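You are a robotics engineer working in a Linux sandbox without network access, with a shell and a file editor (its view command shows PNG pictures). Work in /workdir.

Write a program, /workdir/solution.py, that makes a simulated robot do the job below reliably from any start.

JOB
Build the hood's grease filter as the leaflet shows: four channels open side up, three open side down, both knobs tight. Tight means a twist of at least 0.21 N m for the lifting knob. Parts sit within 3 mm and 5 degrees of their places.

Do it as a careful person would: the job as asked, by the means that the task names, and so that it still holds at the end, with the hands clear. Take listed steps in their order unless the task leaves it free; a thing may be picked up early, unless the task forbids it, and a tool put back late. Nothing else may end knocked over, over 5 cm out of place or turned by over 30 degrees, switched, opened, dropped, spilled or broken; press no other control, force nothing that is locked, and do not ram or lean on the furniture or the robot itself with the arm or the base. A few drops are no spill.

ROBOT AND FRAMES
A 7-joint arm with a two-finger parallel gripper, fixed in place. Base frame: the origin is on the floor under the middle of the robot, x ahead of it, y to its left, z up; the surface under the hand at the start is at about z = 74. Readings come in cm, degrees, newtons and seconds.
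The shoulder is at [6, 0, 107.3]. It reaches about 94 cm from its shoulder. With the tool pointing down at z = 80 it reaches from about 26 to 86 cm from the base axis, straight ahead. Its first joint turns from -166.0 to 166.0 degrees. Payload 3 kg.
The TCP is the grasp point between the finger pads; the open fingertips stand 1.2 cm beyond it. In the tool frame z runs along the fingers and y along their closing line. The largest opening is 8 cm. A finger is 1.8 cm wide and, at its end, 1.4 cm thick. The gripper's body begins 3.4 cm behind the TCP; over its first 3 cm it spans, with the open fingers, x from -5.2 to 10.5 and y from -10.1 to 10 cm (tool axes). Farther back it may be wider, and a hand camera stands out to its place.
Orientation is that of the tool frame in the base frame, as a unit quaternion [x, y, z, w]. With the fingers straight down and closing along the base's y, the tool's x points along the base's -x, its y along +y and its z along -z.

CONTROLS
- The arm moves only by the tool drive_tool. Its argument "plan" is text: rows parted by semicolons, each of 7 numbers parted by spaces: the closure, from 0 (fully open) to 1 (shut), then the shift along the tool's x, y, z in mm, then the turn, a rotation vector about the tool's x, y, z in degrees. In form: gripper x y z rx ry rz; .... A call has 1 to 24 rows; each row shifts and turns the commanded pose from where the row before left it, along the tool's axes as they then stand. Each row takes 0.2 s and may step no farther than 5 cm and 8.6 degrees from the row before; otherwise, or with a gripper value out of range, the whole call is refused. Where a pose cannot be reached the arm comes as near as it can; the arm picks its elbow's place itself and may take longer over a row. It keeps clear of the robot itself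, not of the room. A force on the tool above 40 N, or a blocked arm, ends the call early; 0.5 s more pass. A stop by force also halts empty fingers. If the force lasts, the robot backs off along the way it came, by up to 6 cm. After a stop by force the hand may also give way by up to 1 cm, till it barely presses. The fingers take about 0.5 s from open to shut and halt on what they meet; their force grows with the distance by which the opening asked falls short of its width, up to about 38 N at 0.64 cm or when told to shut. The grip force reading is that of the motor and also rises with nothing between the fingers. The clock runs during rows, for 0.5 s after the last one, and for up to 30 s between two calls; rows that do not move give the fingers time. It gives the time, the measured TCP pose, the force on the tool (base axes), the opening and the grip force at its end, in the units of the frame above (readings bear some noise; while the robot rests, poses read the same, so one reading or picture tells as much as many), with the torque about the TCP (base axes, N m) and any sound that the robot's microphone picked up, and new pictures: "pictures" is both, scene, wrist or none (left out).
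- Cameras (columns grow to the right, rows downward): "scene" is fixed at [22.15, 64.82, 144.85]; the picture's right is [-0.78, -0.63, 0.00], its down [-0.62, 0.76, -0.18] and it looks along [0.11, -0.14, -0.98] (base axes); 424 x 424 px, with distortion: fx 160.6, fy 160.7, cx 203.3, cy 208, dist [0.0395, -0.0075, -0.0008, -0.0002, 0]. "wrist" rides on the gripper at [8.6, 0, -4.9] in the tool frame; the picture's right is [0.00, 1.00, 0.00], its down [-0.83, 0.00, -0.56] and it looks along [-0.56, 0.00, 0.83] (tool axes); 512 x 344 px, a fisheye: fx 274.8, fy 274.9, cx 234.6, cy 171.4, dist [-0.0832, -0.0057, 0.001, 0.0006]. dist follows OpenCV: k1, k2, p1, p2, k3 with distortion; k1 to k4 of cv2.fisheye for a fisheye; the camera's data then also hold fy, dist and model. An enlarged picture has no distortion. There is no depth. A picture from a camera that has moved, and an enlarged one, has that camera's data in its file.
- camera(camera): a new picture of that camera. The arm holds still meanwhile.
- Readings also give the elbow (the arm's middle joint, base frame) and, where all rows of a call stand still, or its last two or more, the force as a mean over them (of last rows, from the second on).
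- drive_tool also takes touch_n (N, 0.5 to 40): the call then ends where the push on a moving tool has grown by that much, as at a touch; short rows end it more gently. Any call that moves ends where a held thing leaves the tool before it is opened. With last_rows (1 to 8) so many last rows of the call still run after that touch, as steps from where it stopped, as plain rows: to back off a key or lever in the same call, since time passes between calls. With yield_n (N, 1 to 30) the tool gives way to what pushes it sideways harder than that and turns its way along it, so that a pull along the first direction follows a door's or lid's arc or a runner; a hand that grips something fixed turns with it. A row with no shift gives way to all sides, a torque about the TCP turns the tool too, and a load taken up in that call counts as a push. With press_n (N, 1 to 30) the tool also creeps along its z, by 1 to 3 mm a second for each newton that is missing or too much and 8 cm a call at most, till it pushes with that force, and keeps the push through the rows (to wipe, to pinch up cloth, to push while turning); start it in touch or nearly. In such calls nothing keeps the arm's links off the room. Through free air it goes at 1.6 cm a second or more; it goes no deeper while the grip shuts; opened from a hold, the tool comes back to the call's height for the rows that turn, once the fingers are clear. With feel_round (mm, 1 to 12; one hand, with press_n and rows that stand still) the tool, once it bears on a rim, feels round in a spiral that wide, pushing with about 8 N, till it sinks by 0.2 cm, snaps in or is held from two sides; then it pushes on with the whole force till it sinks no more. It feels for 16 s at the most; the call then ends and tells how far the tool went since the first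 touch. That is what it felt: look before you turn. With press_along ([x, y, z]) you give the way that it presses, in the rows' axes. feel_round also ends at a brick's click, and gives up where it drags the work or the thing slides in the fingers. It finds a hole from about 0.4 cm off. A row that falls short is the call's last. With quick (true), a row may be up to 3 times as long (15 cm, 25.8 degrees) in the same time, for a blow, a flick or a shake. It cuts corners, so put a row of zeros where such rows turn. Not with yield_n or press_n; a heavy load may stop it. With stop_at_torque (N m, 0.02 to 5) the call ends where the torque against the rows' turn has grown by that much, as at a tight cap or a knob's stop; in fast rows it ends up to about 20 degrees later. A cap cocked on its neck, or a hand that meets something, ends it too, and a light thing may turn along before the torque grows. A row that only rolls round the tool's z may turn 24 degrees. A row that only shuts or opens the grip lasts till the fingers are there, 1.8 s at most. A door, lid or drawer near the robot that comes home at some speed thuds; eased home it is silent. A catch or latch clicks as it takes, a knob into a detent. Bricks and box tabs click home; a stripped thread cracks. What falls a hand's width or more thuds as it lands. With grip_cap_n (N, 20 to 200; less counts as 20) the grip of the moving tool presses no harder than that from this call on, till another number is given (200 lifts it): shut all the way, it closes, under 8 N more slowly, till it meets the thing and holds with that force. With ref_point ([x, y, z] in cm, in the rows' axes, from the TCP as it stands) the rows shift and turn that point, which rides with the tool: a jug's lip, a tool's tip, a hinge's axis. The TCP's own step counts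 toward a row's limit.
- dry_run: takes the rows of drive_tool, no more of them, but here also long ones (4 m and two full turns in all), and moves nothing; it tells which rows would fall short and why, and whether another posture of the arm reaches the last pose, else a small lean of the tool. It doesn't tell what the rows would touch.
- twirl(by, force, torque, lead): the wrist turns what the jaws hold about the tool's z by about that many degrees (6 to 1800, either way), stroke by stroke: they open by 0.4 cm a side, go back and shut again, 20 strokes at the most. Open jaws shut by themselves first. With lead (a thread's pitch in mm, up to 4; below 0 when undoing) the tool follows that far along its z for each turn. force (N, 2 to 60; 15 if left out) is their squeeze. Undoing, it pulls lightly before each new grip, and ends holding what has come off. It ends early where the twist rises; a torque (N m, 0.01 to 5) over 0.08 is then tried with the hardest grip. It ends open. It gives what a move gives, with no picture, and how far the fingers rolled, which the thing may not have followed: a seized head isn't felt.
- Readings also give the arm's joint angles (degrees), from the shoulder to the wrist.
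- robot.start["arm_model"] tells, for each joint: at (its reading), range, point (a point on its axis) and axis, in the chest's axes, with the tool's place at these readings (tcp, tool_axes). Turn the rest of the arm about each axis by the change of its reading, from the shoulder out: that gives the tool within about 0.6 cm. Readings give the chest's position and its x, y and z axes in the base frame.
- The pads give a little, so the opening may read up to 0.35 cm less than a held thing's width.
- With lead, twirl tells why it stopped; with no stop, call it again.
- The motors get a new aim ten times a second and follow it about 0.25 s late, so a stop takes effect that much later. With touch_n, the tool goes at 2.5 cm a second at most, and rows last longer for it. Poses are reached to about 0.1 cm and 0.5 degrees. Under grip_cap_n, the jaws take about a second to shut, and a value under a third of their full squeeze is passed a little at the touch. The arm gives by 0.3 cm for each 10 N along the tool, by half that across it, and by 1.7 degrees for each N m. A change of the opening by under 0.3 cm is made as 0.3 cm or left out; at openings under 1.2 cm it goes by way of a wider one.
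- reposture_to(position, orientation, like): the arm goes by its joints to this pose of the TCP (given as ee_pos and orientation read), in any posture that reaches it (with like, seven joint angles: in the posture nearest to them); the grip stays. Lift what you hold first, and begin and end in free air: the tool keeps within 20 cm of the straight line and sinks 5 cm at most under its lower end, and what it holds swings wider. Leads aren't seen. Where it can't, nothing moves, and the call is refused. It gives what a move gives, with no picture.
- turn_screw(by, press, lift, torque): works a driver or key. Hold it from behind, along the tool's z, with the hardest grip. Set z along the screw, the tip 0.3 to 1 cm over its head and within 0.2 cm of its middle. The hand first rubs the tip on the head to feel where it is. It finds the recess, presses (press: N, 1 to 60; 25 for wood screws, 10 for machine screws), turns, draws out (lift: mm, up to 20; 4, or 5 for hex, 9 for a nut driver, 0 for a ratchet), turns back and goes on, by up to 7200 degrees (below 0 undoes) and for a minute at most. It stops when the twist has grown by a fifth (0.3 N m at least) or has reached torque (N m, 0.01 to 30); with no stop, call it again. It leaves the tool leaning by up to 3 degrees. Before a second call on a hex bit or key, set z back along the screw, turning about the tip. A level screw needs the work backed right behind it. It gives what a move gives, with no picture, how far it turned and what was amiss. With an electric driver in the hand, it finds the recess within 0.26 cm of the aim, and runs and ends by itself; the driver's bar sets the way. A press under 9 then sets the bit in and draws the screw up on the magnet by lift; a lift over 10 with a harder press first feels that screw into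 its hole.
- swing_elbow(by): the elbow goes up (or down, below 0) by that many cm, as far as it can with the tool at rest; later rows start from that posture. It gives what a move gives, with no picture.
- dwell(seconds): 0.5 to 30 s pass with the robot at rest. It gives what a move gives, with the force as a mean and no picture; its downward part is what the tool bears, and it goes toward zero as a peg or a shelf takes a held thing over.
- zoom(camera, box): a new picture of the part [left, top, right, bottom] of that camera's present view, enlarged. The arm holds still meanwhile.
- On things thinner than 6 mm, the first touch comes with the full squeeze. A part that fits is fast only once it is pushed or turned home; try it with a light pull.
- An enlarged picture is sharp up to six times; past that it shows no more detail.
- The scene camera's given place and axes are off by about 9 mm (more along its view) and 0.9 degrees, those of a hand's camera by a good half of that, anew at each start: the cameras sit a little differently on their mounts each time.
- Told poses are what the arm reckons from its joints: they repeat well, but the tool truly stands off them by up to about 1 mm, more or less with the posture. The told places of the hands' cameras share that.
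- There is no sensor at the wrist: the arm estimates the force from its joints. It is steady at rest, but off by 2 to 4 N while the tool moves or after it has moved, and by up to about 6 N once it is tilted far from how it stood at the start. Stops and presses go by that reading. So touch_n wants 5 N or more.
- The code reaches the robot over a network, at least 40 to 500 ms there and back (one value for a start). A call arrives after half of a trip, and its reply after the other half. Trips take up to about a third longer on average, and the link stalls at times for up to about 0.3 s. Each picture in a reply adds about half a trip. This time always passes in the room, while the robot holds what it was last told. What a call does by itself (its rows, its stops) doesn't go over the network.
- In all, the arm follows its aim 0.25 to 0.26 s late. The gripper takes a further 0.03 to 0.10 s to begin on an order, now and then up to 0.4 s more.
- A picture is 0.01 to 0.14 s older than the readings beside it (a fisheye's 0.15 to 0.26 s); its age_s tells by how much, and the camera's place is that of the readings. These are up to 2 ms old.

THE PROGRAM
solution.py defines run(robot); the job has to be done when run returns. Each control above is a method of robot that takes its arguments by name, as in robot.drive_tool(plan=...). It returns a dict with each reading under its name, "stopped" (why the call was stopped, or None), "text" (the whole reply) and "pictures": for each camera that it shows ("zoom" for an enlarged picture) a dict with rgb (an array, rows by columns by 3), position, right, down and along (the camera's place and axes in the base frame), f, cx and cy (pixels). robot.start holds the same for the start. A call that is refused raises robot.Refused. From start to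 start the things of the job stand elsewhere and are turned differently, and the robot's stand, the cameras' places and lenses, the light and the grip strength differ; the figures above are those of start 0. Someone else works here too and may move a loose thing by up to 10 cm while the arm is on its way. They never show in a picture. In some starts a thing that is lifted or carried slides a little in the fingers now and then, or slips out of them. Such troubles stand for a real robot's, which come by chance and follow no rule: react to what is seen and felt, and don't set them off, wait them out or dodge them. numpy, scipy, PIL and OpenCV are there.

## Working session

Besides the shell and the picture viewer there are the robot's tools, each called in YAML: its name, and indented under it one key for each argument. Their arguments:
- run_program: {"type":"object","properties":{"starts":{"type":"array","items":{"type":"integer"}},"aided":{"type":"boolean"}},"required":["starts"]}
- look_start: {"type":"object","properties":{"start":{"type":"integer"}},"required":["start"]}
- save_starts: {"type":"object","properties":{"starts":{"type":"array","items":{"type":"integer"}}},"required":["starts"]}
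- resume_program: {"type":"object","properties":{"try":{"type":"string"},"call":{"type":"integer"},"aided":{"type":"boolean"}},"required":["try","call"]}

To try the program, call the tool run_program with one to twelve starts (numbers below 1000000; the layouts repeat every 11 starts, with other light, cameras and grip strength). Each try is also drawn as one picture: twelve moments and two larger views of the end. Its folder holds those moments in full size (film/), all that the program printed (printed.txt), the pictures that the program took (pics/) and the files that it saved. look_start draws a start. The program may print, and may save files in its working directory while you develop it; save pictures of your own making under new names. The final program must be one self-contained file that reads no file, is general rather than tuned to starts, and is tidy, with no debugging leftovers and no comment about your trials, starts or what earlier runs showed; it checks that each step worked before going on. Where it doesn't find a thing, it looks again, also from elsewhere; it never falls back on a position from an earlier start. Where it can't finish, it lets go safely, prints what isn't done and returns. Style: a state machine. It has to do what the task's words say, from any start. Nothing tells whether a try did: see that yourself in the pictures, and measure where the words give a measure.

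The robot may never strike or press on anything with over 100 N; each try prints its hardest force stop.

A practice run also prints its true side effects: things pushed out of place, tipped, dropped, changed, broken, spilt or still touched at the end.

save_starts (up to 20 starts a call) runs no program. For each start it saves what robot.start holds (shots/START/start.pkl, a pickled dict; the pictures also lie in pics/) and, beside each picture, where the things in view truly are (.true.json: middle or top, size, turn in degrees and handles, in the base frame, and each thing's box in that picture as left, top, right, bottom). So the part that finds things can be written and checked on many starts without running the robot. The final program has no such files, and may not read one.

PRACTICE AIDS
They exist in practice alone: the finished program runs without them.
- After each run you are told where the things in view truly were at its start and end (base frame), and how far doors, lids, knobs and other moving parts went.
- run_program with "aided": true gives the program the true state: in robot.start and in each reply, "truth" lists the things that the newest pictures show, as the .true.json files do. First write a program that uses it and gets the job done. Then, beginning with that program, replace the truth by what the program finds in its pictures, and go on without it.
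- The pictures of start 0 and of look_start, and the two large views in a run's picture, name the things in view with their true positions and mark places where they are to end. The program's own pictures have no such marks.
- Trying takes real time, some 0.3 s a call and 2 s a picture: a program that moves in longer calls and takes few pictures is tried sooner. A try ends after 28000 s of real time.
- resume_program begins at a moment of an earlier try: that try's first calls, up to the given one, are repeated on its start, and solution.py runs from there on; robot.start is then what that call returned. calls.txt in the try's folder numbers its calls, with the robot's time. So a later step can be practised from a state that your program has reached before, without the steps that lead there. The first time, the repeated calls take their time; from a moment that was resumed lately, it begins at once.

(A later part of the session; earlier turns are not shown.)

```bash
cd /workdir && wc -l src/* dev/* && cat build.sh && cat src/a_geometry.py src/b_shapes.py src/c_vision.py
```

```text
   83 src/a_geometry.py
  120 src/b_shapes.py
  190 src/c_vision.py
  136 src/d_finding.py
  281 src/e_planning.py
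   85 src/f_arm.py
  303 src/g_job.py
   54 dev/base.py
   20 dev/cam.py
   46 dev/ex1.py
   48 dev/ex2.py
   45 dev/ex3.py
   36 dev/ex4.py
   28 dev/ex5.py
   17 dev/ex5b.py
   24 dev/ex6.py
   81 dev/geo.py
   34 dev/lib.py
   32 dev/rec.py
   20 dev/t1.py
   18 dev/t2.py
   29 dev/t3.py
   11 dev/t4.py
   11 dev/t5.py
   29 dev/t6.py
   19 dev/t7.py
    8 dev/t8.py
 1808 total
#!/bin/bash
# ./build.sh dev|final
cd /workdir
if [ "$1" = final ]; then cat src/[a-x]_*.py | grep -v '#D$' > solution.py; else cat src/[a-x]_*.py dev/rec.py > solution.py; fi
python3 -m pyflakes solution.py 2>/dev/null; python3 -c "import solution" && wc -l solution.py
"""Builds the hood's grease filter in the leaflet's order.

Four channels open side up, two spacer combs, three channels open side down, two end rails, two knobs.
Everything is found with the hand camera, by fitting edge models of the parts to its pictures.
Lengths are in cm; a pose is a 4 x 4 matrix in the base frame.
"""
import enum
import itertools
from dataclasses import dataclass

import cv2
import numpy as np
from scipy.spatial.transform import Rotation

TABLE = 74.0
UP = np.array([0.0, 0.0, 1.0])


# ---------------------------------------------------------------- poses

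def pose_of(position=(0, 0, 0), rotation=np.eye(3)):
    pose = np.eye(4)
    pose[:3, :3], pose[:3, 3] = rotation, position
    return pose


def turned(degrees):
    """Rotation matrix of a rotation vector given in degrees."""
    return cv2.Rodrigues(np.radians(np.asarray(degrees, float)))[0]


def turn_of(rotation):
    return Rotation.from_matrix(rotation[:3, :3]).as_rotvec(degrees=True)


def nudge(step):
    """Pose of a shift (first three numbers) and a turn (last three)."""
    return pose_of(step[:3], turned(step[3:]))


def level(x, y, z, yaw):
    return nudge([x, y, z, 0, 0, yaw])


def inverse(pose):
    return pose_of(-pose[:3, 3] @ pose[:3, :3], pose[:3, :3].T)


def moved(pose, points):
    return np.asarray(points, float) @ pose[:3, :3].T + pose[:3, 3]


def heading(vector):
    return np.degrees(np.arctan2(vector[1], vector[0]))


def direction(degrees):
    return np.array([np.cos(np.radians(degrees)), np.sin(np.radians(degrees)), 0.0])


def wrapped(degrees, span=360):
    return (degrees + span / 2) % span - span / 2


def span(low, high, step):
    return np.linspace(low, high, int(np.ceil((high - low) / step - 1e-9)) + 1)


def box_distance(points, boxes):
    """Distance of each point from the nearest of the boxes; negative inside one."""
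    beyond = np.maximum(boxes[None, :, 0] - points[:, None], points[:, None] - boxes[None, :, 1])
    return (np.linalg.norm(np.maximum(beyond, 0), axis=2) + np.minimum(beyond.max(axis=2), 0)).min(axis=1)


def blocked(eye, points, boxes, beyond=False):
    """Whether the sight line to each point (or on through it) passes through one of the boxes."""
    rays = points - eye
    rays[np.abs(rays) < 1e-9] = 1e-9
    first = (boxes[:, 0, None] + 0.01 - eye) / rays
    second = (boxes[:, 1, None] - 0.01 - eye) / rays
    enter, leave = np.minimum(first, second).max(axis=2), np.maximum(first, second).min(axis=2)
    return ((leave > np.maximum(enter, 0)) & (beyond | (enter < 0.998))).any(axis=0)


# ---------------------------------------------------------------- what the things look like

def box(x0, x1, y0, y1, z0, z1):
    return np.sort([[x0, y0, z0], [x1, y1, z1]], axis=0)


def disc(size, z0, z1):
    """Boxes that fill a disc of that radius."""
    return [box(-x, x, -y, y, z0, z1) for x, y, _ in (size * direction(a) for a in range(10, 90, 10))]


def line(start, end, outward, spacing=0.4):
    """Samples along an edge: rows of point, tangent and the direction away from the face that it bounds."""
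    start, end = np.array(start, float), np.array(end, float)
    length = np.linalg.norm(end - start)
    count = max(1, round(length / spacing))
    return [[*(start + (end - start) * (i + 0.5) / count), *((end - start) / length), *outward] for i in range(count)]


def sides(x, y, z, spacing=0.4):
    return [row for s in (-1, 1) for row in line((-x, s * y, z), (x, s * y, z), (0, s, 0), spacing)]


def ends(x, y, z, spacing=0.15):
    return [row for s in (-1, 1) for row in line((s * x, -y, z), (s * x, y, z), (s, 0, 0), spacing)]


def ring(x, y, z, radius, count, facing=1, rise=0):
    return [[*([x, y, z] + radius * direction(a)), *direction(a + 90), *(facing * direction(a) + rise * UP)]
            for a in np.arange(count) * 360 / count]


def shifted(rows, x, y):
    return list(np.array(rows) + [x, y, 0, 0, 0, 0, 0, 0, 0])


def box_edges(boxes):
    rows = []
    for (low, high), axis, first, second in itertools.product(boxes, range(3), (0, 1), (0, 1)):
        start, outward = low.copy(), np.zeros(3)
        for other, far in (((axis + 1) % 3, first), ((axis + 2) % 3, second)):
            start[other], outward[other] = (high if far else low)[other], 0.7 if far else -0.7
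        end = start.copy()
        end[axis] = high[axis]
        rows += line(start, end, outward, 0.2 if axis else 0.4)
    return rows


class Shape:
    """A thing as boxes (they hide and obstruct) and edges (they are fitted), standing on its origin.

    least is the support in the pictures from which it counts as seen. With outline, only the edges of its
    silhouette show. berth is the room that the arm leaves it.
    """

    def __init__(self, name, colour, least, boxes, edges, outline=False, berth=0.1, grain=0.7):
        self.name, self.colour, self.least, self.outline, self.berth = name, colour, least, outline, berth
        self.boxes, self.edges = np.array(boxes, float), np.array(edges, float)
        self.size = self.boxes[:, 1].max(axis=0) - self.boxes[:, 0].min(axis=0)
        self.tops = np.array([(x, y, high[2]) for low, high in self.boxes
                              for x in span(low[0], high[0], grain) for y in span(low[1], high[1], grain)])
        self.cloud = np.vstack([self.tops, self.tops[::3] * [1, 1, 0]])
        self.bulk = np.array([corner for low, high in self.boxes if (high - low).max() > 2.5
                              for corner in itertools.product(*zip(low, high))])


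def frame_shape():
    boxes, edges = [], sides(12.7, 11.87, 4.1) + ends(13.1, 8.2, 4.1, 0.4)
    for s in (-1, 1):
        boxes += [box(-13.1, 13.1, s * 9.75, s * 11.87, 0, 4.1), box(-12.8, 12.8, s * 7.2, s * 9.7, 0, 0.3),
                  box(s * 12.8, s * 13.1, -11.9, 11.9, 0, 4.1), box(-0.3, 0.3, s * 10.5, s * 11.1, 4.1, 6.5)]
        edges += line((-12.6, s * 9.83, 4.1), (12.6, s * 9.83, 4.1), (0, -s, 0))
        edges += line((-12.6, s * 7.2, 0.3), (12.6, s * 7.2, 0.3), (0, -s, 0))
        edges += line((s * 12.84, -8.2, 4.1), (s * 12.84, 8.2, 4.1), (-s, 0, 0))
        for t in (-1, 1):
            boxes += [box(t * 12.8, t * 13.1, s * 8.3, s * 11.9, 4.1, 4.7),
                      box(t * 9.7, t * 10.3, s * 10.5, s * 11.1, 4.1, 4.8)]
            edges += line((t * 13.1, s * 8.4, 4.7), (t * 13.1, s * 11.8, 4.7), (t, 0, 0))
        for x in (-6, 0, 6):
            boxes.append(box(x - 0.7, x + 0.7, s * 7.8, s * 9.55, 0.3, 1.12))
            edges += shifted(ends(0.705, 0.8, 1.12, 0.25) + sides(0.65, 0.865, 1.12, 0.25), x, s * 8.665)
    return Shape('frame', 'metal', 0.6, boxes, edges, berth=0.25)


def leaflet_shape():
    boxes = [box(-21, 21, 13.4 * k / 14, 20.5 - 7 * k / 14, 0, 26.5 * k / 14) for k in range(1, 15)]
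    edges = line((-21, 0, 0.1), (21, 0, 0.1), (0, -1, 0), 0.8)
    for s in (-1, 1):
        edges += line((s * 21, 0, 0.1), (s * 21, 13.4, 26.5), (s, 0, 0), 0.8)
    return Shape('leaflet', 'paper', 0.4, boxes, edges, berth=2.0, grain=3.0)


CHANNEL_WALLS = [box(-9.55, 9.55, s * 1.88, s * 2.0, 0, 1.6) for s in (-1, 1)]
COMB_BOXES = [box(-12.7, 12.7, -0.7, 0.7, 0, 0.5)] + [box(s * a, s * b, -0.7, 0.7, 0.5, 1.62)
                                                       for s in (-1, 1) for a, b in ((2.1, 3.9), (8.1, 12.7))]
FRAME = frame_shape()
LEAFLET = leaflet_shape()
TROUGH = Shape('channel (open side up)', 'metal', 0.48, CHANNEL_WALLS + [box(-9.55, 9.55, -2, 2, 0, 0.12)],
               sides(9.4, 2.0, 1.6) + sides(9.4, 1.88, 0.12) + ends(9.55, 1.8, 0.12))
CAP = Shape('channel (open side down)', 'metal', 0.58, CHANNEL_WALLS + [box(-9.55, 9.55, -2, 2, 1.48, 1.6)],
            sides(9.4, 1.93, 1.6) + ends(9.53, 1.8, 1.6))
COMB = Shape('spacer comb', 'red', 0.5, COMB_BOXES, box_edges(COMB_BOXES), outline=True)
RAIL = Shape('end rail', 'metal', 0.55, [box(-12.7, 12.7, -1.8, 1.8, 0, 0.9)],
             sides(12.5, 1.8, 0.9) + ends(12.7, 1.6, 0.9)
             + [row for x in (-10, 0, 10) for row in ring(x, 0.7, 0.9, 0.37, 12, -1)])
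KNOB = Shape('lifting knob', 'black', 0.72, disc(1.44, 0.5, 1.8) + disc(0.88, 0, 0.5),
             ring(0, 0, 1.8, 1.44, 42, rise=1) + ring(0, 0, 0.5, 1.44, 42, rise=-1) + ring(0, 0, 0, 0.88, 26, rise=-1),
             outline=True)


@dataclass(eq=False)
class Thing:
    shape: Shape
    pose: np.ndarray

    @property
    def place(self):
        return self.pose[:3, 3]


# ---------------------------------------------------------------- seeing

def finger_boxes(gap):
    return [box(-x, x, s * (gap / 2 + inner), s * (gap / 2 + outer), top, bottom) for s in (-1, 1)
            for x, inner, outer, top, bottom in ((0.9, 0, 1.45, -0.4, 1.2), (1.1, 0, 2.1, -1.3, -0.4),
                                                 (1.3, 0, 2.7, -2.1, -1.3), (1.5, 0, 2.8, -3.4, -2.1))]


def sampled(image, pixels):
    """Values of an image at pixel positions held in an array of any shape."""
    flat = pixels.reshape(-1, 2).astype(np.float32)
    padded = np.resize(flat, (-(-max(len(flat), 1) // 1024), 1024, 2))
    values = cv2.remap(image, padded, None, cv2.INTER_LINEAR)
    return values.reshape(-1, *image.shape[2:])[:len(flat)].reshape(*pixels.shape[:-1], *image.shape[2:])


def tool_pose(reply):
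    return pose_of(reply['ee_pos'], Rotation.from_quat(reply['orientation']).as_matrix())


class Eye:
    """The hand camera's pose on the tool: as told at first, then as calibrated."""

    def __init__(self, reply):
        picture = reply['pictures']['wrist']
        axes = np.c_[picture['right'], picture['down'], picture['along']]
        self.told = inverse(tool_pose(reply)) @ pose_of(picture['position'], Rotation.from_matrix(axes).as_matrix())
        self.mount = self.told


class View:
    """One picture of the hand camera."""

    def __init__(self, eye, reply):
        picture = reply['pictures']['wrist']
        self.eye, self.gap, self.tool = eye, reply['finger_gap'], tool_pose(reply)
        self.focal, self.centre = np.array([picture['f'], picture['fy']]), np.array([picture['cx'], picture['cy']])
        self.bend = picture['dist']
        self.rgb = cv2.GaussianBlur(picture['rgb'].astype(np.float32), None, 0.7)
        self.slopes = {}
        self.clear = self.clear_pixels()

    @property
    def camera(self):
        return self.tool @ self.eye.mount

    def pixels(self, points, camera=None):
        camera = self.camera if camera is None else camera
        local = (points - camera[:3, 3]) @ camera[:3, :3]
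        radius = np.hypot(local[..., 0], local[..., 1]) + 1e-9
        angle = np.minimum(np.arctan2(radius, local[..., 2]), 1.5)
        bent = angle * np.polyval([*self.bend[::-1], 1], angle * angle)
        return local[..., :2] * (bent / radius)[..., None] * self.focal + self.centre

    def cover(self, mask, points):
        """Blanks what a convex body with these points hides."""
        cv2.fillConvexPoly(mask, cv2.convexHull(self.pixels(points).astype(np.int32)), 0)

    def clear_pixels(self):
        """1 where the picture shows the room, 0 on the hand and outside the lens's circle."""
        mask = np.zeros(self.rgb.shape[:2], np.uint8)
        cv2.circle(mask, self.centre.astype(int), int(0.97 * self.focal[0]), 1, -1)
        palm = [box(-3, 2.2, y, y + 2, -4.4, -3.4) for y in range(-10, 10, 2)]
        for low, high in finger_boxes(self.gap) + palm:
            self.cover(mask, moved(self.tool, list(itertools.product(*zip(low, high)))))
        mask[[0, -1]] = mask[:, [0, -1]] = 0
        return cv2.erode(mask, np.ones((7, 7))).astype(np.float32)

    def slope(self, colour):
        """Gradient of an image in which things of that colour are bright."""
        if colour not in self.slopes:
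            red, green, blue = cv2.split(self.rgb)
            image = {'metal': blue - 0.44 * red, 'paper': blue,
                     'red': 0.6 * (red - 1.25 * green), 'black': -60 * np.log(red + 20)}[colour]
            self.slopes[colour] = cv2.merge([cv2.Sobel(image, -1, 1, 0, scale=1 / 8),
                                             cv2.Sobel(image, -1, 0, 1, scale=1 / 8)])
        return self.slopes[colour]

    def edges(self, thing, others=()):
        """The thing's edge samples that this view can show, with their pixels, outward normals and pixels per cm."""
        shape, eye = thing.shape, self.camera[:3, 3]
        points, tangents, outward = np.split(shape.edges, 3, axis=1)
        world = moved(thing.pose, points)
        pixels = self.pixels(world)
        keep = sampled(self.clear, pixels) > 0.99
        own_eye = moved(inverse(thing.pose), eye)
        keep[keep] = ~blocked(own_eye, (points + 0.03 * outward * shape.outline)[keep], shape.boxes, shape.outline)
        for other in others:
            back = inverse(other.pose)
            keep[keep] = ~blocked(moved(back, eye), moved(back, world[keep]), other.shape.boxes)
        points, pixels = points[keep], pixels[keep]
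        along = self.pixels(moved(thing.pose, points + 0.01 * tangents[keep])) - pixels
        normals = along[:, ::-1] * [1, -1] / (np.linalg.norm(along, axis=1, keepdims=True) + 1e-12)
        scale = 100 * ((self.pixels(moved(thing.pose, points + 0.01 * outward[keep])) - pixels) * normals).sum(axis=1)
        return shape.edges[keep], pixels, normals * np.sign(scale)[:, None], np.abs(scale)

    def agreement(self, colour, pixels, normals):
        """From -1 to 1: how well the picture shows an edge with these normals at these pixels."""
        slope = sampled(self.slope(colour), pixels)
        size = np.linalg.norm(slope, axis=-1)
        cosine = -(slope * normals).sum(axis=-1) / (size + 1e-6)
        return cosine ** 3 * size / (size + 1.5) * sampled(self.clear, pixels)

    def matches(self, thing, others, reach):
        """Edge samples with the pixels, within reach (cm) across the edge, at which the picture shows them."""
        samples, pixels, normals, scale = self.edges(thing, others)
        steps = np.linspace(-1, 1, 25)
        offsets = np.clip(reach * scale, 2.5, 20)[:, None] * steps
        tries = pixels[:, None] + normals[:, None] * offsets[..., None]
        slope = sampled(self.slope(thing.shape.colour), tries)
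        rise = -(slope * normals[:, None]).sum(axis=2)
        peak = (rise >= np.roll(rise, 1, 1)) & (rise > np.roll(rise, -1, 1)) & (np.abs(steps) < 1)
        peak &= (rise > np.maximum(1.5, 0.8 * np.linalg.norm(slope, axis=2))) & (sampled(self.clear, tries) > 0.99)
        rows = np.flatnonzero(peak.any(axis=1))
        best = (peak * np.sqrt(np.abs(rise)) * np.exp(-steps ** 2)).argmax(axis=1)[rows]
        before, top, after = (rise[rows, best + k] for k in (-1, 0, 1))
        fraction = 0.5 * (before - after) / (before - 2 * top + after - 1e-9)
        found = tries[rows, best] + (tries[rows, best + 1] - tries[rows, best]) * fraction[:, None]
        return samples[rows, :3], found, normals[rows], top / (top + 3)


def evidence(thing, views, others=()):
    """The edge samples in sight, and how well (0 to 1) the pictures show each."""
    samples, values = [], []
    for view in views:
        rows, pixels, normals, _ = view.edges(thing, others)
        tries = pixels[:, None] + normals[:, None] * np.array([-1.0, 0, 1.0])[:, None]
        samples.append(rows)
        values.append(np.maximum(view.agreement(thing.shape.colour, tries, normals[:, None]).max(axis=1), 0))
    return np.concatenate(samples), np.concatenate(values)


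def support(thing, views, others=()):
    """How well (0 to 1) the views show the thing where it is thought to be; a missing side counts much."""
    samples, values = evidence(thing, views, others)
    if len(values) < 15:
        return 0.0
    side = np.round(np.arctan2(samples[:, 7], samples[:, 6]) / (np.pi / 2)) % 4
    weakest = min((values[side == k].mean() for k in range(4) if (side == k).sum() > 5), default=0)
    return 0.7 * values.mean() + 0.3 * weakest


def slide(thing, views, others, along, across, twist, step):
    """The thing, put where on a grid of level shifts and turns its edges agree best with the views."""
    shifts = np.array(list(itertools.product(span(-along, along, step), span(-across, across, step), [0])))
    twists = span(-twist, twist, np.degrees(3 * step / thing.shape.size[0]))
    score = -1e-3 * np.linalg.norm(shifts, axis=1) - 1e-4 * np.abs(twists)[:, None]
    for view in views:
        samples, _, normals, _ = view.edges(thing, others)
        every = len(samples) // 120 + 1
        for row, degrees in zip(score, twists):
            world = moved(thing.pose, moved(level(0, 0, 0, degrees), samples[::every, :3]) + shifts[:, None])
            row += every * view.agreement(thing.shape.colour, view.pixels(world), normals[::every]).sum(axis=1)
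    i, j = np.unravel_index(score.argmax(), score.shape)
    return Thing(thing.shape, thing.pose @ level(*shifts[j], twists[i]))


LYING = (3, 3, 0, 0, 0, 10)


def refine(thing, views, others=(), loose=LYING, reaches=(0.6, 0.3, 0.15, 0.1), eye_loose=(0,) * 6, guides=None):
    """Fits the thing's pose, and with eye_loose also the camera's offset, to the edges in the views.

    loose holds the expected errors of the six numbers of a nudge. guides are the poses at which each view
    seems to show the thing at first. Returns the fitted thing and the uncertainty of those six numbers.
    """
    eye, spread = views[0].eye, np.r_[loose, eye_loose].astype(float)
    free, state, first_mount = np.flatnonzero(spread), np.zeros(12), eye.mount

    def misses(x):
        pose, mount = thing.pose @ nudge(x[:6]), first_mount @ nudge(x[6:])
        return np.concatenate([((view.pixels(moved(pose, points), view.tool @ mount) - pixels) * normals).sum(axis=1)
                               for view, (points, pixels, normals, _) in zip(views, pairs)])

    for reach in reaches:
        poses, guides = guides or [thing.pose @ nudge(state[:6])] * len(views), None
        pairs = [view.matches(Thing(thing.shape, pose), others, reach) for view, pose in zip(views, poses)]
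        trust = np.concatenate([pair[3] for pair in pairs])
        for leniency in (60, 20, 6, 4):
            miss = misses(state)
            jacobian = np.array([(misses(state + 1e-3 * np.eye(12)[k]) - miss) / 1e-3 for k in free]).T
            weight = 0.3 * trust / (1 + (miss / max(0.6, leniency * reach)) ** 2)
            normal = jacobian.T @ (jacobian * weight[:, None]) + np.diag(spread[free] ** -2)
            state[free] -= np.linalg.solve(normal, jacobian.T @ (weight * miss) + state[free] / spread[free] ** 2)
        eye.mount = first_mount @ nudge(state[6:])
    doubt = np.zeros(12)
    doubt[free] = np.sqrt(np.diag(np.linalg.inv(normal)))
    return Thing(thing.shape, thing.pose @ nudge(state[:6])), doubt[:6]
```

```bash
cd /workdir && cat src/d_finding.py src/e_planning.py
```

```text
# ---------------------------------------------------------------- finding things on the table

def bar_contrasts(length, width, y=0.0):
    """Pairs of patches (x, y, length, width), the first on a bar and the second beside it."""
    pairs = [((x, y, length / 3, 0.7 * width), (x, y + s * (width / 2 + 0.75), length / 3, 0.9))
             for x in (-length / 3, 0, length / 3) for s in (-1, 1)]
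    return pairs + 2 * [((s * (length / 2 - 1.0), y, 1.5, 0.7 * width), (s * (length / 2 + 1.0), y, 1.5, 0.7 * width))
                        for s in (-1, 1)]


FRAME_PATTERN = bar_contrasts(26.0, 5.4, 9.6) + bar_contrasts(26.0, 5.4, -9.6)
LEAFLET_PATTERN = ([((x, 1.5, 8, 2.4), (x, -1.2, 8, 1.5)) for x in (-16, -8, 0, 8, 16)]
                   + [((x, 12, 12, 12), (x, -1.2, 8, 1.5)) for x in (-12, 0, 12)]
                   + [((s * 19, 1.5, 3, 2.4), (s * 24.5, 0.9, 3, 1.5)) for s in (-1, 1)])
KNOB_PATTERN = [((0, 0, 2.1, 2.1), (*(3.0 * direction(a))[:2], 1.5, 1.5)) for a in range(0, 360, 45)]


class Map:
    """The views put together as one picture from straight above."""
    CELL, SIZE, RANGE = 0.3, 500, 102

    def __init__(self, views, centre, height, hiding=()):
        self.centre = np.array([centre[0], centre[1], TABLE])
        steps = (np.arange(self.SIZE) - self.SIZE / 2) * self.CELL
        points = self.centre + np.dstack([*np.meshgrid(steps, steps), np.full((self.SIZE,) * 2, height)])
        total, weights = 1e-9 * np.array([160.0, 130.0, 92.0]), 1e-9
        for view in views:
            mask, pixels = view.clear.copy(), view.pixels(points)
            for thing in hiding:
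                view.cover(mask, moved(thing.pose, thing.shape.bulk))
            weight = sampled(mask, pixels) * (50 / np.linalg.norm(points - view.camera[:3, 3], axis=2)) ** 12
            total, weights = total + sampled(view.rgb, pixels) * weight[..., None], weights + weight[..., None]
        red, green, blue = cv2.split((total / weights).astype(np.float32))
        self.images = {'metal': blue / (red + 10), 'paper': np.maximum(blue - 0.6 * red, 0) / 200,
                       'red': 0.4 * (red - green) / (red + 20), 'black': -0.2 * np.log(red + 20)}

    def find(self, colour, pattern, angles, count):
        """The level poses at which the pattern of contrasts is met best."""
        middle, found = self.SIZE / 2, []
        for angle in angles:
            image = cv2.warpAffine(self.images[colour], cv2.getRotationMatrix2D((middle, middle), float(angle), 1),
                                   (self.SIZE,) * 2, borderMode=cv2.BORDER_REPLICATE)
            means = {size: cv2.blur(image, tuple(2 * int(s / self.CELL / 2) + 1 for s in size))
                     for size in {patch[2:] for pair in pattern for patch in pair}}
            score = 0
            for pair in pattern:
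                on, off = (np.roll(means[p[2:]], (-round(p[1] / self.CELL), -round(p[0] / self.CELL)), (0, 1))
                           for p in pair)
                score = score + (on - off) / (np.abs(on - off) + 0.08) / len(pattern)
            for row, column in np.argwhere((score == cv2.dilate(score, np.ones((9, 9)))) & (score > 0.15)):
                offset = moved(level(0, 0, 0, angle), self.CELL * np.array([column - middle, row - middle, 0]))
                if np.linalg.norm((self.centre + offset)[:2]) < self.RANGE:
                    found.append((score[row, column], level(*(self.centre + offset), angle)))
        poses = []
        for _, pose in sorted(found, key=lambda entry: -entry[0]):
            if all(np.linalg.norm((pose - other)[:3, 3]) > 3.5 for other in poses):
                poses.append(pose)
            if len(poses) == count:
                break
        return poses


def nearest(views, place, count):
    """The views that show that place from nearest by."""
    showing = [view for view in views if sampled(view.clear, view.pixels(place + span(-6, 6, 6)[:, None] * [1, 1, 0])).any()]
    return sorted(showing, key=lambda view: np.linalg.norm(view.camera[:3, 3] - place))[:count]


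def best_fit(guesses, views, others, along, across, twist):
    """Fits each guess; returns the best and by how much its support exceeds what its shape needs."""
    fits = [refine(slide(guess, views, others, along, across, twist, 0.3), views, others, (3, 3, 0, 0, 0, 3 * twist),
                   (0.4, 0.2, 0.1))[0] for guess in guesses]
    return max(((support(fit, views, others) - fit.shape.least, fit) for fit in fits), key=lambda fit: fit[0])


def identify(part, views, others, along, across):
    """best_fit for the part and for what it is easily mistaken for."""
    guesses = {TROUGH: [Thing(CAP, part.pose)], CAP: [Thing(TROUGH, part.pose)],
               RAIL: [Thing(RAIL, part.pose @ level(0, 0, 0, 180))]}.get(part.shape, [])
    return best_fit([part] + guesses, views, others, along, across, 3 * (part.shape is not KNOB))


def seeming(frame, view):
    """The frame as one view of a badly known camera seems to show it, with its support there."""
    fits = [refine(slide(Thing(FRAME, frame.pose @ level(0, 0, z, 0)), [view], (), 3, 3, 4, 0.25), [view],
                   loose=(1,) * 6, reaches=(0.5, 0.25))[0] for z in (-1.5, 0, 1.5)]
    return max(((support(fit, [view]), fit) for fit in fits), key=lambda fit: fit[0])


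def find_frame(views, centre):
    """The frame, roughly; None if the views don't show it."""
    for pose in Map(views, centre, 2.0).find('metal', FRAME_PATTERN, range(0, 180, 4), 4):
        for view in nearest(views, pose[:3, 3], 2):
            quality, frame = seeming(Thing(FRAME, pose), view)
            if quality > FRAME.least:
                return Thing(FRAME, level(*frame.place[:2], TABLE, heading(frame.pose[:, 0])))
    return None


def find_leaflet(views, frame):
    behind = heading(frame.place) - 90
    poses = Map(views, frame.place, 0.0).find('paper', LEAFLET_PATTERN, span(behind - 70, behind + 70, 3), 3)
    fits = [best_fit([Thing(LEAFLET, pose)], views, [frame], 3, 1.5, 3) for pose in poses]
    margin, leaflet = max(fits, key=lambda fit: fit[0], default=(0, None))
    return leaflet if margin > 0 else None


def overlap(first, second):
    """Share of the first thing's footprint that lies in the second's."""
    local = moved(inverse(second.pose) @ first.pose, first.shape.cloud)
    low, high = second.shape.boxes[:, 0].min(axis=0), second.shape.boxes[:, 1].max(axis=0)
    return ((local > low - 0.2) & (local < high + 0.2))[:, :2].all(axis=1).mean()


def find_parts(views, fixed):
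    """The parts that lie loose on the table beside the fixed things, best seen first."""
    plan, fits, parts = Map(views, fixed[0].place, 1.3, fixed), [], []
    for shape, pattern, count, along in ((CAP, bar_contrasts(19.1, 4.0), 16, 2.4), (RAIL, bar_contrasts(25.4, 3.6), 14, 1.2),
                                         (COMB, bar_contrasts(25.4, 1.8), 4, 6.0), (KNOB, KNOB_PATTERN, 6, 1.2)):
        for pose in plan.find(shape.colour, pattern, [0] if shape is KNOB else range(0, 180, 3), count):
            near = nearest(views, pose[:3, 3], 3)
            if near and all(overlap(Thing(shape, pose), other) < 0.5 for other in fixed):
                fits.append(identify(Thing(shape, pose), near, fixed, along, 0.9))
    for margin, part in sorted(fits, key=lambda fit: -fit[0]):
        if margin > 0 and all(overlap(part, other) < 0.3 for other in parts):
            parts.append(part)
    return parts


def calibrate(frame, views):
    """Fits the camera's mount and the frame together to views from several sides."""
    guides = [seeming(frame, view)[1].pose for view in views]
    frame = refine(frame, views, reaches=(0.3, 0.3, 0.15, 0.1), eye_loose=(1,) * 6, guides=guides)[0]
    return frame, min(support(frame, [view]) for view in views)


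# ---------------------------------------------------------------- where the arm can go

FLIP = nudge([0, 0, 0, 180, 0, 0])
SHOULDER = np.array([6.0, 0.0, 107.3])
UPPER_ARM, FOREARM, WRIST_OFFSET, HAND_LENGTH = 32.66, 39.28, 8.8, 20.7
PALM = [box(-2.1, 2.1, -9.8, 9.8, -6, -3.4), box(-2.1, 2.1, -10.4, 10.4, -6, -4.0), box(-5.5, 0, -1.8, 1.8, -6, -4.4),
        box(-3.5, 3.5, -10.6, 10.6, -12, -5.1), box(3.5, 10.9, -2.6, 2.6, -10, -4.8), box(-7, 7, -7, 7, -28, -7)]
CRUISE = TABLE + 10.0


def upright(x, y, z, yaw):
    return level(x, y, z, yaw) @ FLIP


def raised(pose, by):
    return level(0, 0, by, 0) @ pose


def cruising(tool):
    """The pose, brought up to the height at which the hand travels."""
    return raised(tool, max(0, CRUISE - tool[2, 3]))


def azimuth(place):
    return heading(place[:2] - SHOULDER[:2])


def radius(place):
    return np.linalg.norm(place[:2] - SHOULDER[:2])


def stance(tool):
    """x, y, z, the wrist's twist from the arm's plane (45 to 405 degrees), and the lean about the tool's x and y."""
    axis = np.cross(-UP, tool[:3, 2])
    lean = axis * np.degrees(np.arccos(np.clip(-tool[2, 2], -1, 1))) / (np.linalg.norm(axis) + 1e-12)
    straight = turned(-lean) @ tool[:3, :3]
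    twist = (heading(straight[:, 0]) - azimuth(tool[:3, 3]) - 45) % 360 + 45
    return np.r_[tool[:3, 3], twist, (lean @ straight)[:2]]


def tool_at(numbers):
    return upright(*numbers[:3], numbers[3] + azimuth(numbers[:2])) @ nudge([0, 0, 0, *numbers[4:], 0])


def wrist_of(tool):
    """The top of the hand and the wrist's centre, with the elbow up."""
    top = moved(tool, [0, 0, -HAND_LENGTH])
    inward = SHOULDER - top - tool[:3, 2] * ((SHOULDER - top) @ tool[:3, 2])
    return top, top + WRIST_OFFSET * inward / np.linalg.norm(inward)


def spare_reach(tool):
    """By how much (cm) the pose lies within the arm's reach and its wrist's turn."""
    twist = stance(tool)[3]
    return min(UPPER_ARM + FOREARM - 0.7 - np.linalg.norm(wrist_of(tool)[1] - SHOULDER),
               radius(tool[:3, 3]) - 28, (twist - 82) / 5, (368 - twist) / 5)


class Room:
    """The things that the hand, what it holds and the forearm have to clear from above."""

    def __init__(self, things):
        self.points = np.vstack([moved(thing.pose, thing.shape.tops) for thing in things])
        self.berths = np.concatenate([np.full(len(thing.shape.tops), thing.shape.berth) for thing in things])
        self.tall = self.points[self.points[:, 2] > TABLE + 9]

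    def clearance(self, tool, gap, held=None):
        """Least room (cm, 3 at most) beyond the things' berths. held is a thing posed in the tool's frame."""
        boxes = np.array(finger_boxes(gap) + PALM)
        lowest = moved(tool, [0, 0, 0])[2] + np.minimum(*(boxes * tool[2, :3]).swapaxes(0, 1)).sum(axis=1).min()
        if lowest < TABLE + 0.1:
            return lowest - TABLE - 0.1
        near = (self.points[:, 2] > lowest - 5) & (np.abs(self.points - tool[:3, 3])[:, :2].max(axis=1) < 28)
        points, berths = moved(inverse(tool), self.points[near]), self.berths[near]
        boxes[:, 0, 2] = -30
        room = (box_distance(points, boxes) - berths).min(initial=3)
        if held:
            room = min(room, self.gap_to(Thing(held.shape, tool @ held.pose)))
        top, wrist = wrist_of(tool)
        way = SHOULDER + 30 * UP - wrist
        links = np.array([(top + wrist) / 2, wrist, *(wrist + way * k / np.linalg.norm(way) for k in (6, 12, 18))])
        return (np.linalg.norm(self.tall[:, None] - links, axis=2) - 10).min(initial=room)

    def gap_to(self, part):
        """Least room beside and under a part."""
        x, y, _ = part.shape.size / 2
        return (box_distance(moved(inverse(part.pose), self.points), box(-x, x, -y, y, 0, 30)[None]) - self.berths).min()

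    def ease(self, tool, gap):
        """Least of the spare reach and the clearance."""
        reach = spare_reach(tool)
        return min(reach, self.clearance(tool, gap)) if reach > 0 else reach

    def route(self, start, goal, gap, held=None):
        """Tool poses from start to goal, round the leaflet if need be; None if there is no clear way."""
        ends = stance(start), stance(goal)
        need = min(1.5, *(self.clearance(tool, gap, held) - 0.15 for tool in (start, goal)))
        for pulls in sorted(itertools.product((0, 7, 14, 24, 36), repeat=2), key=sum):
            for veer in (0, 40, -40) if any(pulls) else (0,):
                vias = [end - np.r_[pull * direction(azimuth(end) + s * veer), 0, 0, 0]
                        for end, pull, s in zip(ends, pulls, (1, -1))]
                for via in vias:
                    via[2] = max(via[2], min(CRUISE, max(ends[0][2], ends[1][2])))
                poses = [tool_at(numbers) for numbers in waypoints([ends[0], *vias, ends[1]])]
                if all(wrist_reaches(tool) and self.clearance(tool, gap, held) >= need for tool in poses):
                    return poses
        return None


def wrist_reaches(tool):
    return np.linalg.norm(wrist_of(tool)[1] - SHOULDER) < UPPER_ARM + FOREARM - 0.4


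def waypoints(stances):
    """Stances a short step apart along the given ones, kept away from the robot's base."""
    nearest_allowed = min(33, radius(stances[0]), radius(stances[-1]))
    for first, second in itertools.pairwise(stances):
        change = second - first
        count = max(np.linalg.norm(change[:3]) / 3.5, np.abs(change[3:]).max() / 7)
        for share in span(0, 1, 1 / max(count, 1e-9))[1:] if count > 1e-6 else ():
            numbers = first + share * change
            numbers[:3] += max(0, nearest_allowed - radius(numbers)) * direction(azimuth(numbers))
            yield numbers


# ---------------------------------------------------------------- how each part is taken and where it goes

@dataclass(frozen=True)
class Handling:
    """How the fingers deal with a part."""
    width: float  # what the opening reads while they hold it
    gap: float  # the opening with which they come and go
    height: float  # of the TCP over the part's underside
    across: tuple  # places of the TCP across the part
    mark: float  # the feature along the part that the camera has to see; 0 for none
    entry: float  # height over the table from which it is let into its seat
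    spots: tuple  # places (along, height) on which a fingertip can press to draw it over the table


HANDLING = {TROUGH: Handling(0.18, 1.25, 1.6, (-1.94, 1.94), 9.55, 4.7, ((0, 0.12), (-6, 0.12), (6, 0.12))),
            CAP: Handling(3.96, 4.8, 1.6, (0,), 9.55, 4.7, ((0, 1.6), (-6, 1.6), (6, 1.6))),
            COMB: Handling(1.3, 2.3, 1.6, (0,), 0, 4.7, ((0, 0.5), (-6, 0.5), (6, 0.5), (-11, 1.62), (11, 1.62))),
            RAIL: Handling(3.57, 4.4, 1.35, (0,), 9.6, 7.0, ((0, 0.9), (-5, 0.9), (5, 0.9))),
            KNOB: Handling(2.91, 3.9, 1.7, (0,), 0, 7.0, ((0, 1.8),))}

STEPS = [[Thing(TROUGH, level(x, 0, 0.3, 90)) for x in (-9, 9, -3, 3)],
         [Thing(COMB, level(0, y, 1.9, 0)) for y in (-6, 6)],
         [Thing(CAP, level(x, 0, 2.4, 90)) for x in (0, -6, 6)],
         [Thing(RAIL, level(0, y, 4.1, yaw)) for y, yaw in ((-10.1, 180), (10.1, 0))],
         [Thing(KNOB, level(0, y, 5.0, 0)) for y in (-10.8, 10.8)]]


def alike(shape):
    """The turns about its upright that leave the part as it is."""
    return {RAIL: (0,), KNOB: range(0, 360, 30)}.get(shape, (0, 180))


def grips(shape, eye):
    """The tool's poses in a part's frame, best first: near its middle, with its mark under the camera."""
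    how = HANDLING[shape]
    places = how.mark - eye.mount[0, 3] + np.array([1.0, 0.4, 1.6]) if how.mark else [3.0 * (shape is COMB)]
    return [level(0, 0, 0, yaw) @ upright(along, across, how.height, 0)
            for along in places for across in how.across for yaw in ((0, 180) if shape is RAIL else (0,))]


def presses(part):
    """Poses of the shut fingers on the part, the plainest first; they lean outward for more reach."""
    corners = np.array(list(itertools.product((-0.9, 0.9), (-1.45, 1.45), [1.2])))
    own = Room([part])
    for lean, (along, height), twist in itertools.product((0, 8, 16, 24, 32), HANDLING[part.shape].spots,
                                                          sorted(range(90, 361, 15), key=lambda t: abs(t - 200))):
        spot = moved(part.pose, [along, 0, height])
        tool = nudge([0, 0, 0, *lean * direction(azimuth(spot) - 90)]) @ upright(0, 0, 0, twist + azimuth(spot))
        tips = moved(tool, corners)
        tool[:3, 3] = spot - tips[tips[:, 2] < tips[:, 2].min() + 0.1].mean(axis=0)
        if spare_reach(tool) > 0.5 and own.clearance(raised(tool, 0.3), 0) > 0:
            yield tool


@dataclass
class Plan:
    """A part, turned by spin, the grip on it, and its seat, turned by turn; no seat if it is only put down."""
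    part: Thing
    spin: float
    grip: np.ndarray
    seat: Thing = None
    turn: float = 0


class Bench:
    """What is known of the things on the table, and the plans that follow from it."""

    def __init__(self, eye):
        self.eye, self.frame, self.leaflet, self.outline = eye, None, None, None
        self.loose, self.filled = [], []

    def built(self):
        """The frame and the parts that sit in it."""
        return [self.frame] + [Thing(seat.shape, self.frame.pose @ seat.pose) for seat in self.filled]

    def things(self, but=None):
        return [thing for thing in (*self.built(), self.leaflet, *self.loose) if thing is not but]

    def open_seats(self):
        """The empty seats of the leaflet's first unfinished step."""
        return next((seats for step in STEPS if (seats := [seat for seat in step if seat not in self.filled])), [])

    def widen(self):
        """Notes that the table reaches at least as far as the things that stand on it."""
        points = [moved(thing.pose, thing.shape.cloud)[:, :2] for thing in self.things()]
        self.outline = cv2.convexHull(np.vstack(points + ([] if self.outline is None else [self.outline])
                                                ).astype(np.float32))[:, 0]

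    def on_table(self, part):
        ends = moved(part.pose, np.outer([-0.3, 0.3], [part.shape.size[0], 0, 0]))
        return all(cv2.pointPolygonTest(self.outline, tuple(end[:2]), True) > 0 for end in ends)

    def seatings(self):
        """For each grip on the part that is due: (cost, grip, seat, turn) of its best way into a seat, if any."""
        seats, room, options = self.open_seats(), Room([self.frame, self.leaflet]), []
        for grip in grips(seats[0].shape, self.eye):
            ways = []
            for (rank, seat), turn in itertools.product(enumerate(seats), alike(seats[0].shape)):
                tool = self.frame.pose @ seat.pose @ level(0, 0, 0, turn) @ grip
                if (ease := room.ease(tool, HANDLING[seat.shape].gap)) > 0:
                    ways.append((rank + abs(stance(tool)[3] - 220) / 200 - min(ease, 0.5), grip, seat, turn))
            options += [min(ways, key=lambda way: way[0])] if ways else []
        return options

    def plans(self, part, room, seatings, least=0.0):
        """(cost, plan) for each way of taking the part as it lies with at least that much room to spare."""
        for (rank, (cost, grip, seat, turn)), spin in itertools.product(enumerate(seatings), alike(part.shape)):
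            tool = part.pose @ level(0, 0, 0, spin) @ grip
            if (ease := room.ease(tool, HANDLING[part.shape].gap)) > least:
                cost += rank / 50 + abs(stance(tool)[3] - 220) / 200 - 4 * min(ease, 0.6)
                yield cost, Plan(part, spin, grip, seat, turn)

    def due_parts(self):
        return [part for part in self.loose if part.shape is self.open_seats()[0].shape]

    def best_plan(self):
        """The best way to seat one of the parts that are due, else to lift one so as to lay it down better."""
        parts = self.due_parts()
        for seatings in (self.seatings(), [(0, grip, None, 0) for grip in grips(parts[0].shape, self.eye)]):
            options = [option for part in parts for option in self.plans(part, Room(self.things(part)), seatings)]
            if options:
                return min(options, key=lambda option: option[0])[1]
        return None

    def best_draw(self, part):
        """A pose in which to press on the part and a shift that brings it to where it can be taken, or None."""
        room = Room(self.things(part))
        seatings = self.seatings()
        tools = [tool for tool in presses(part) if room.clearance(tool, 0) > 0.2]
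        for way in (room, Room([self.frame, self.leaflet])):
            for distance, degrees in itertools.product((3, 5, 8, 12, 16, 21), range(0, 360, 20)):
                shifts = [level(*d * direction(degrees), 0) for d in span(0, distance, 1.5)]
                after = Thing(part.shape, shifts[-1] @ part.pose)
                if not (self.on_table(after) and any(self.plans(after, way, seatings, 0.5))):
                    continue
                least = min(0.2, way.gap_to(part) - 0.05)
                if all(way.gap_to(Thing(part.shape, shift @ part.pose)) > least for shift in shifts):
                    for tool in tools:
                        if all(way.ease(shift @ tool, 0) > 0.1 for shift in shifts):
                            return tool, shifts[-1]
        return None

    def parking(self, held, near):
        """The nearest free place on the table for the held part from which it can be taken well, or None."""
        room, seatings, gap = Room(self.things()), self.seatings(), HANDLING[held.shape].gap
        grid = itertools.product(*(span(low, high, 3) for low, high in zip(self.outline.min(0), self.outline.max(0))))
        for x, y in sorted(grid, key=lambda place: np.linalg.norm(place - near[:2])):
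            for yaw in range(0, 360, 30):
                part = Thing(held.shape, level(x, y, TABLE, yaw))
                if not self.on_table(part) or np.abs(moved(inverse(self.frame.pose), part.place)[:2]).max() < 13:
                    continue
                if (room.gap_to(part) > 1.5 and room.ease(part.pose @ inverse(held.pose), gap) > 0.8
                        and any(self.plans(part, room, seatings, 0.8))):
                    return part
        return None
```

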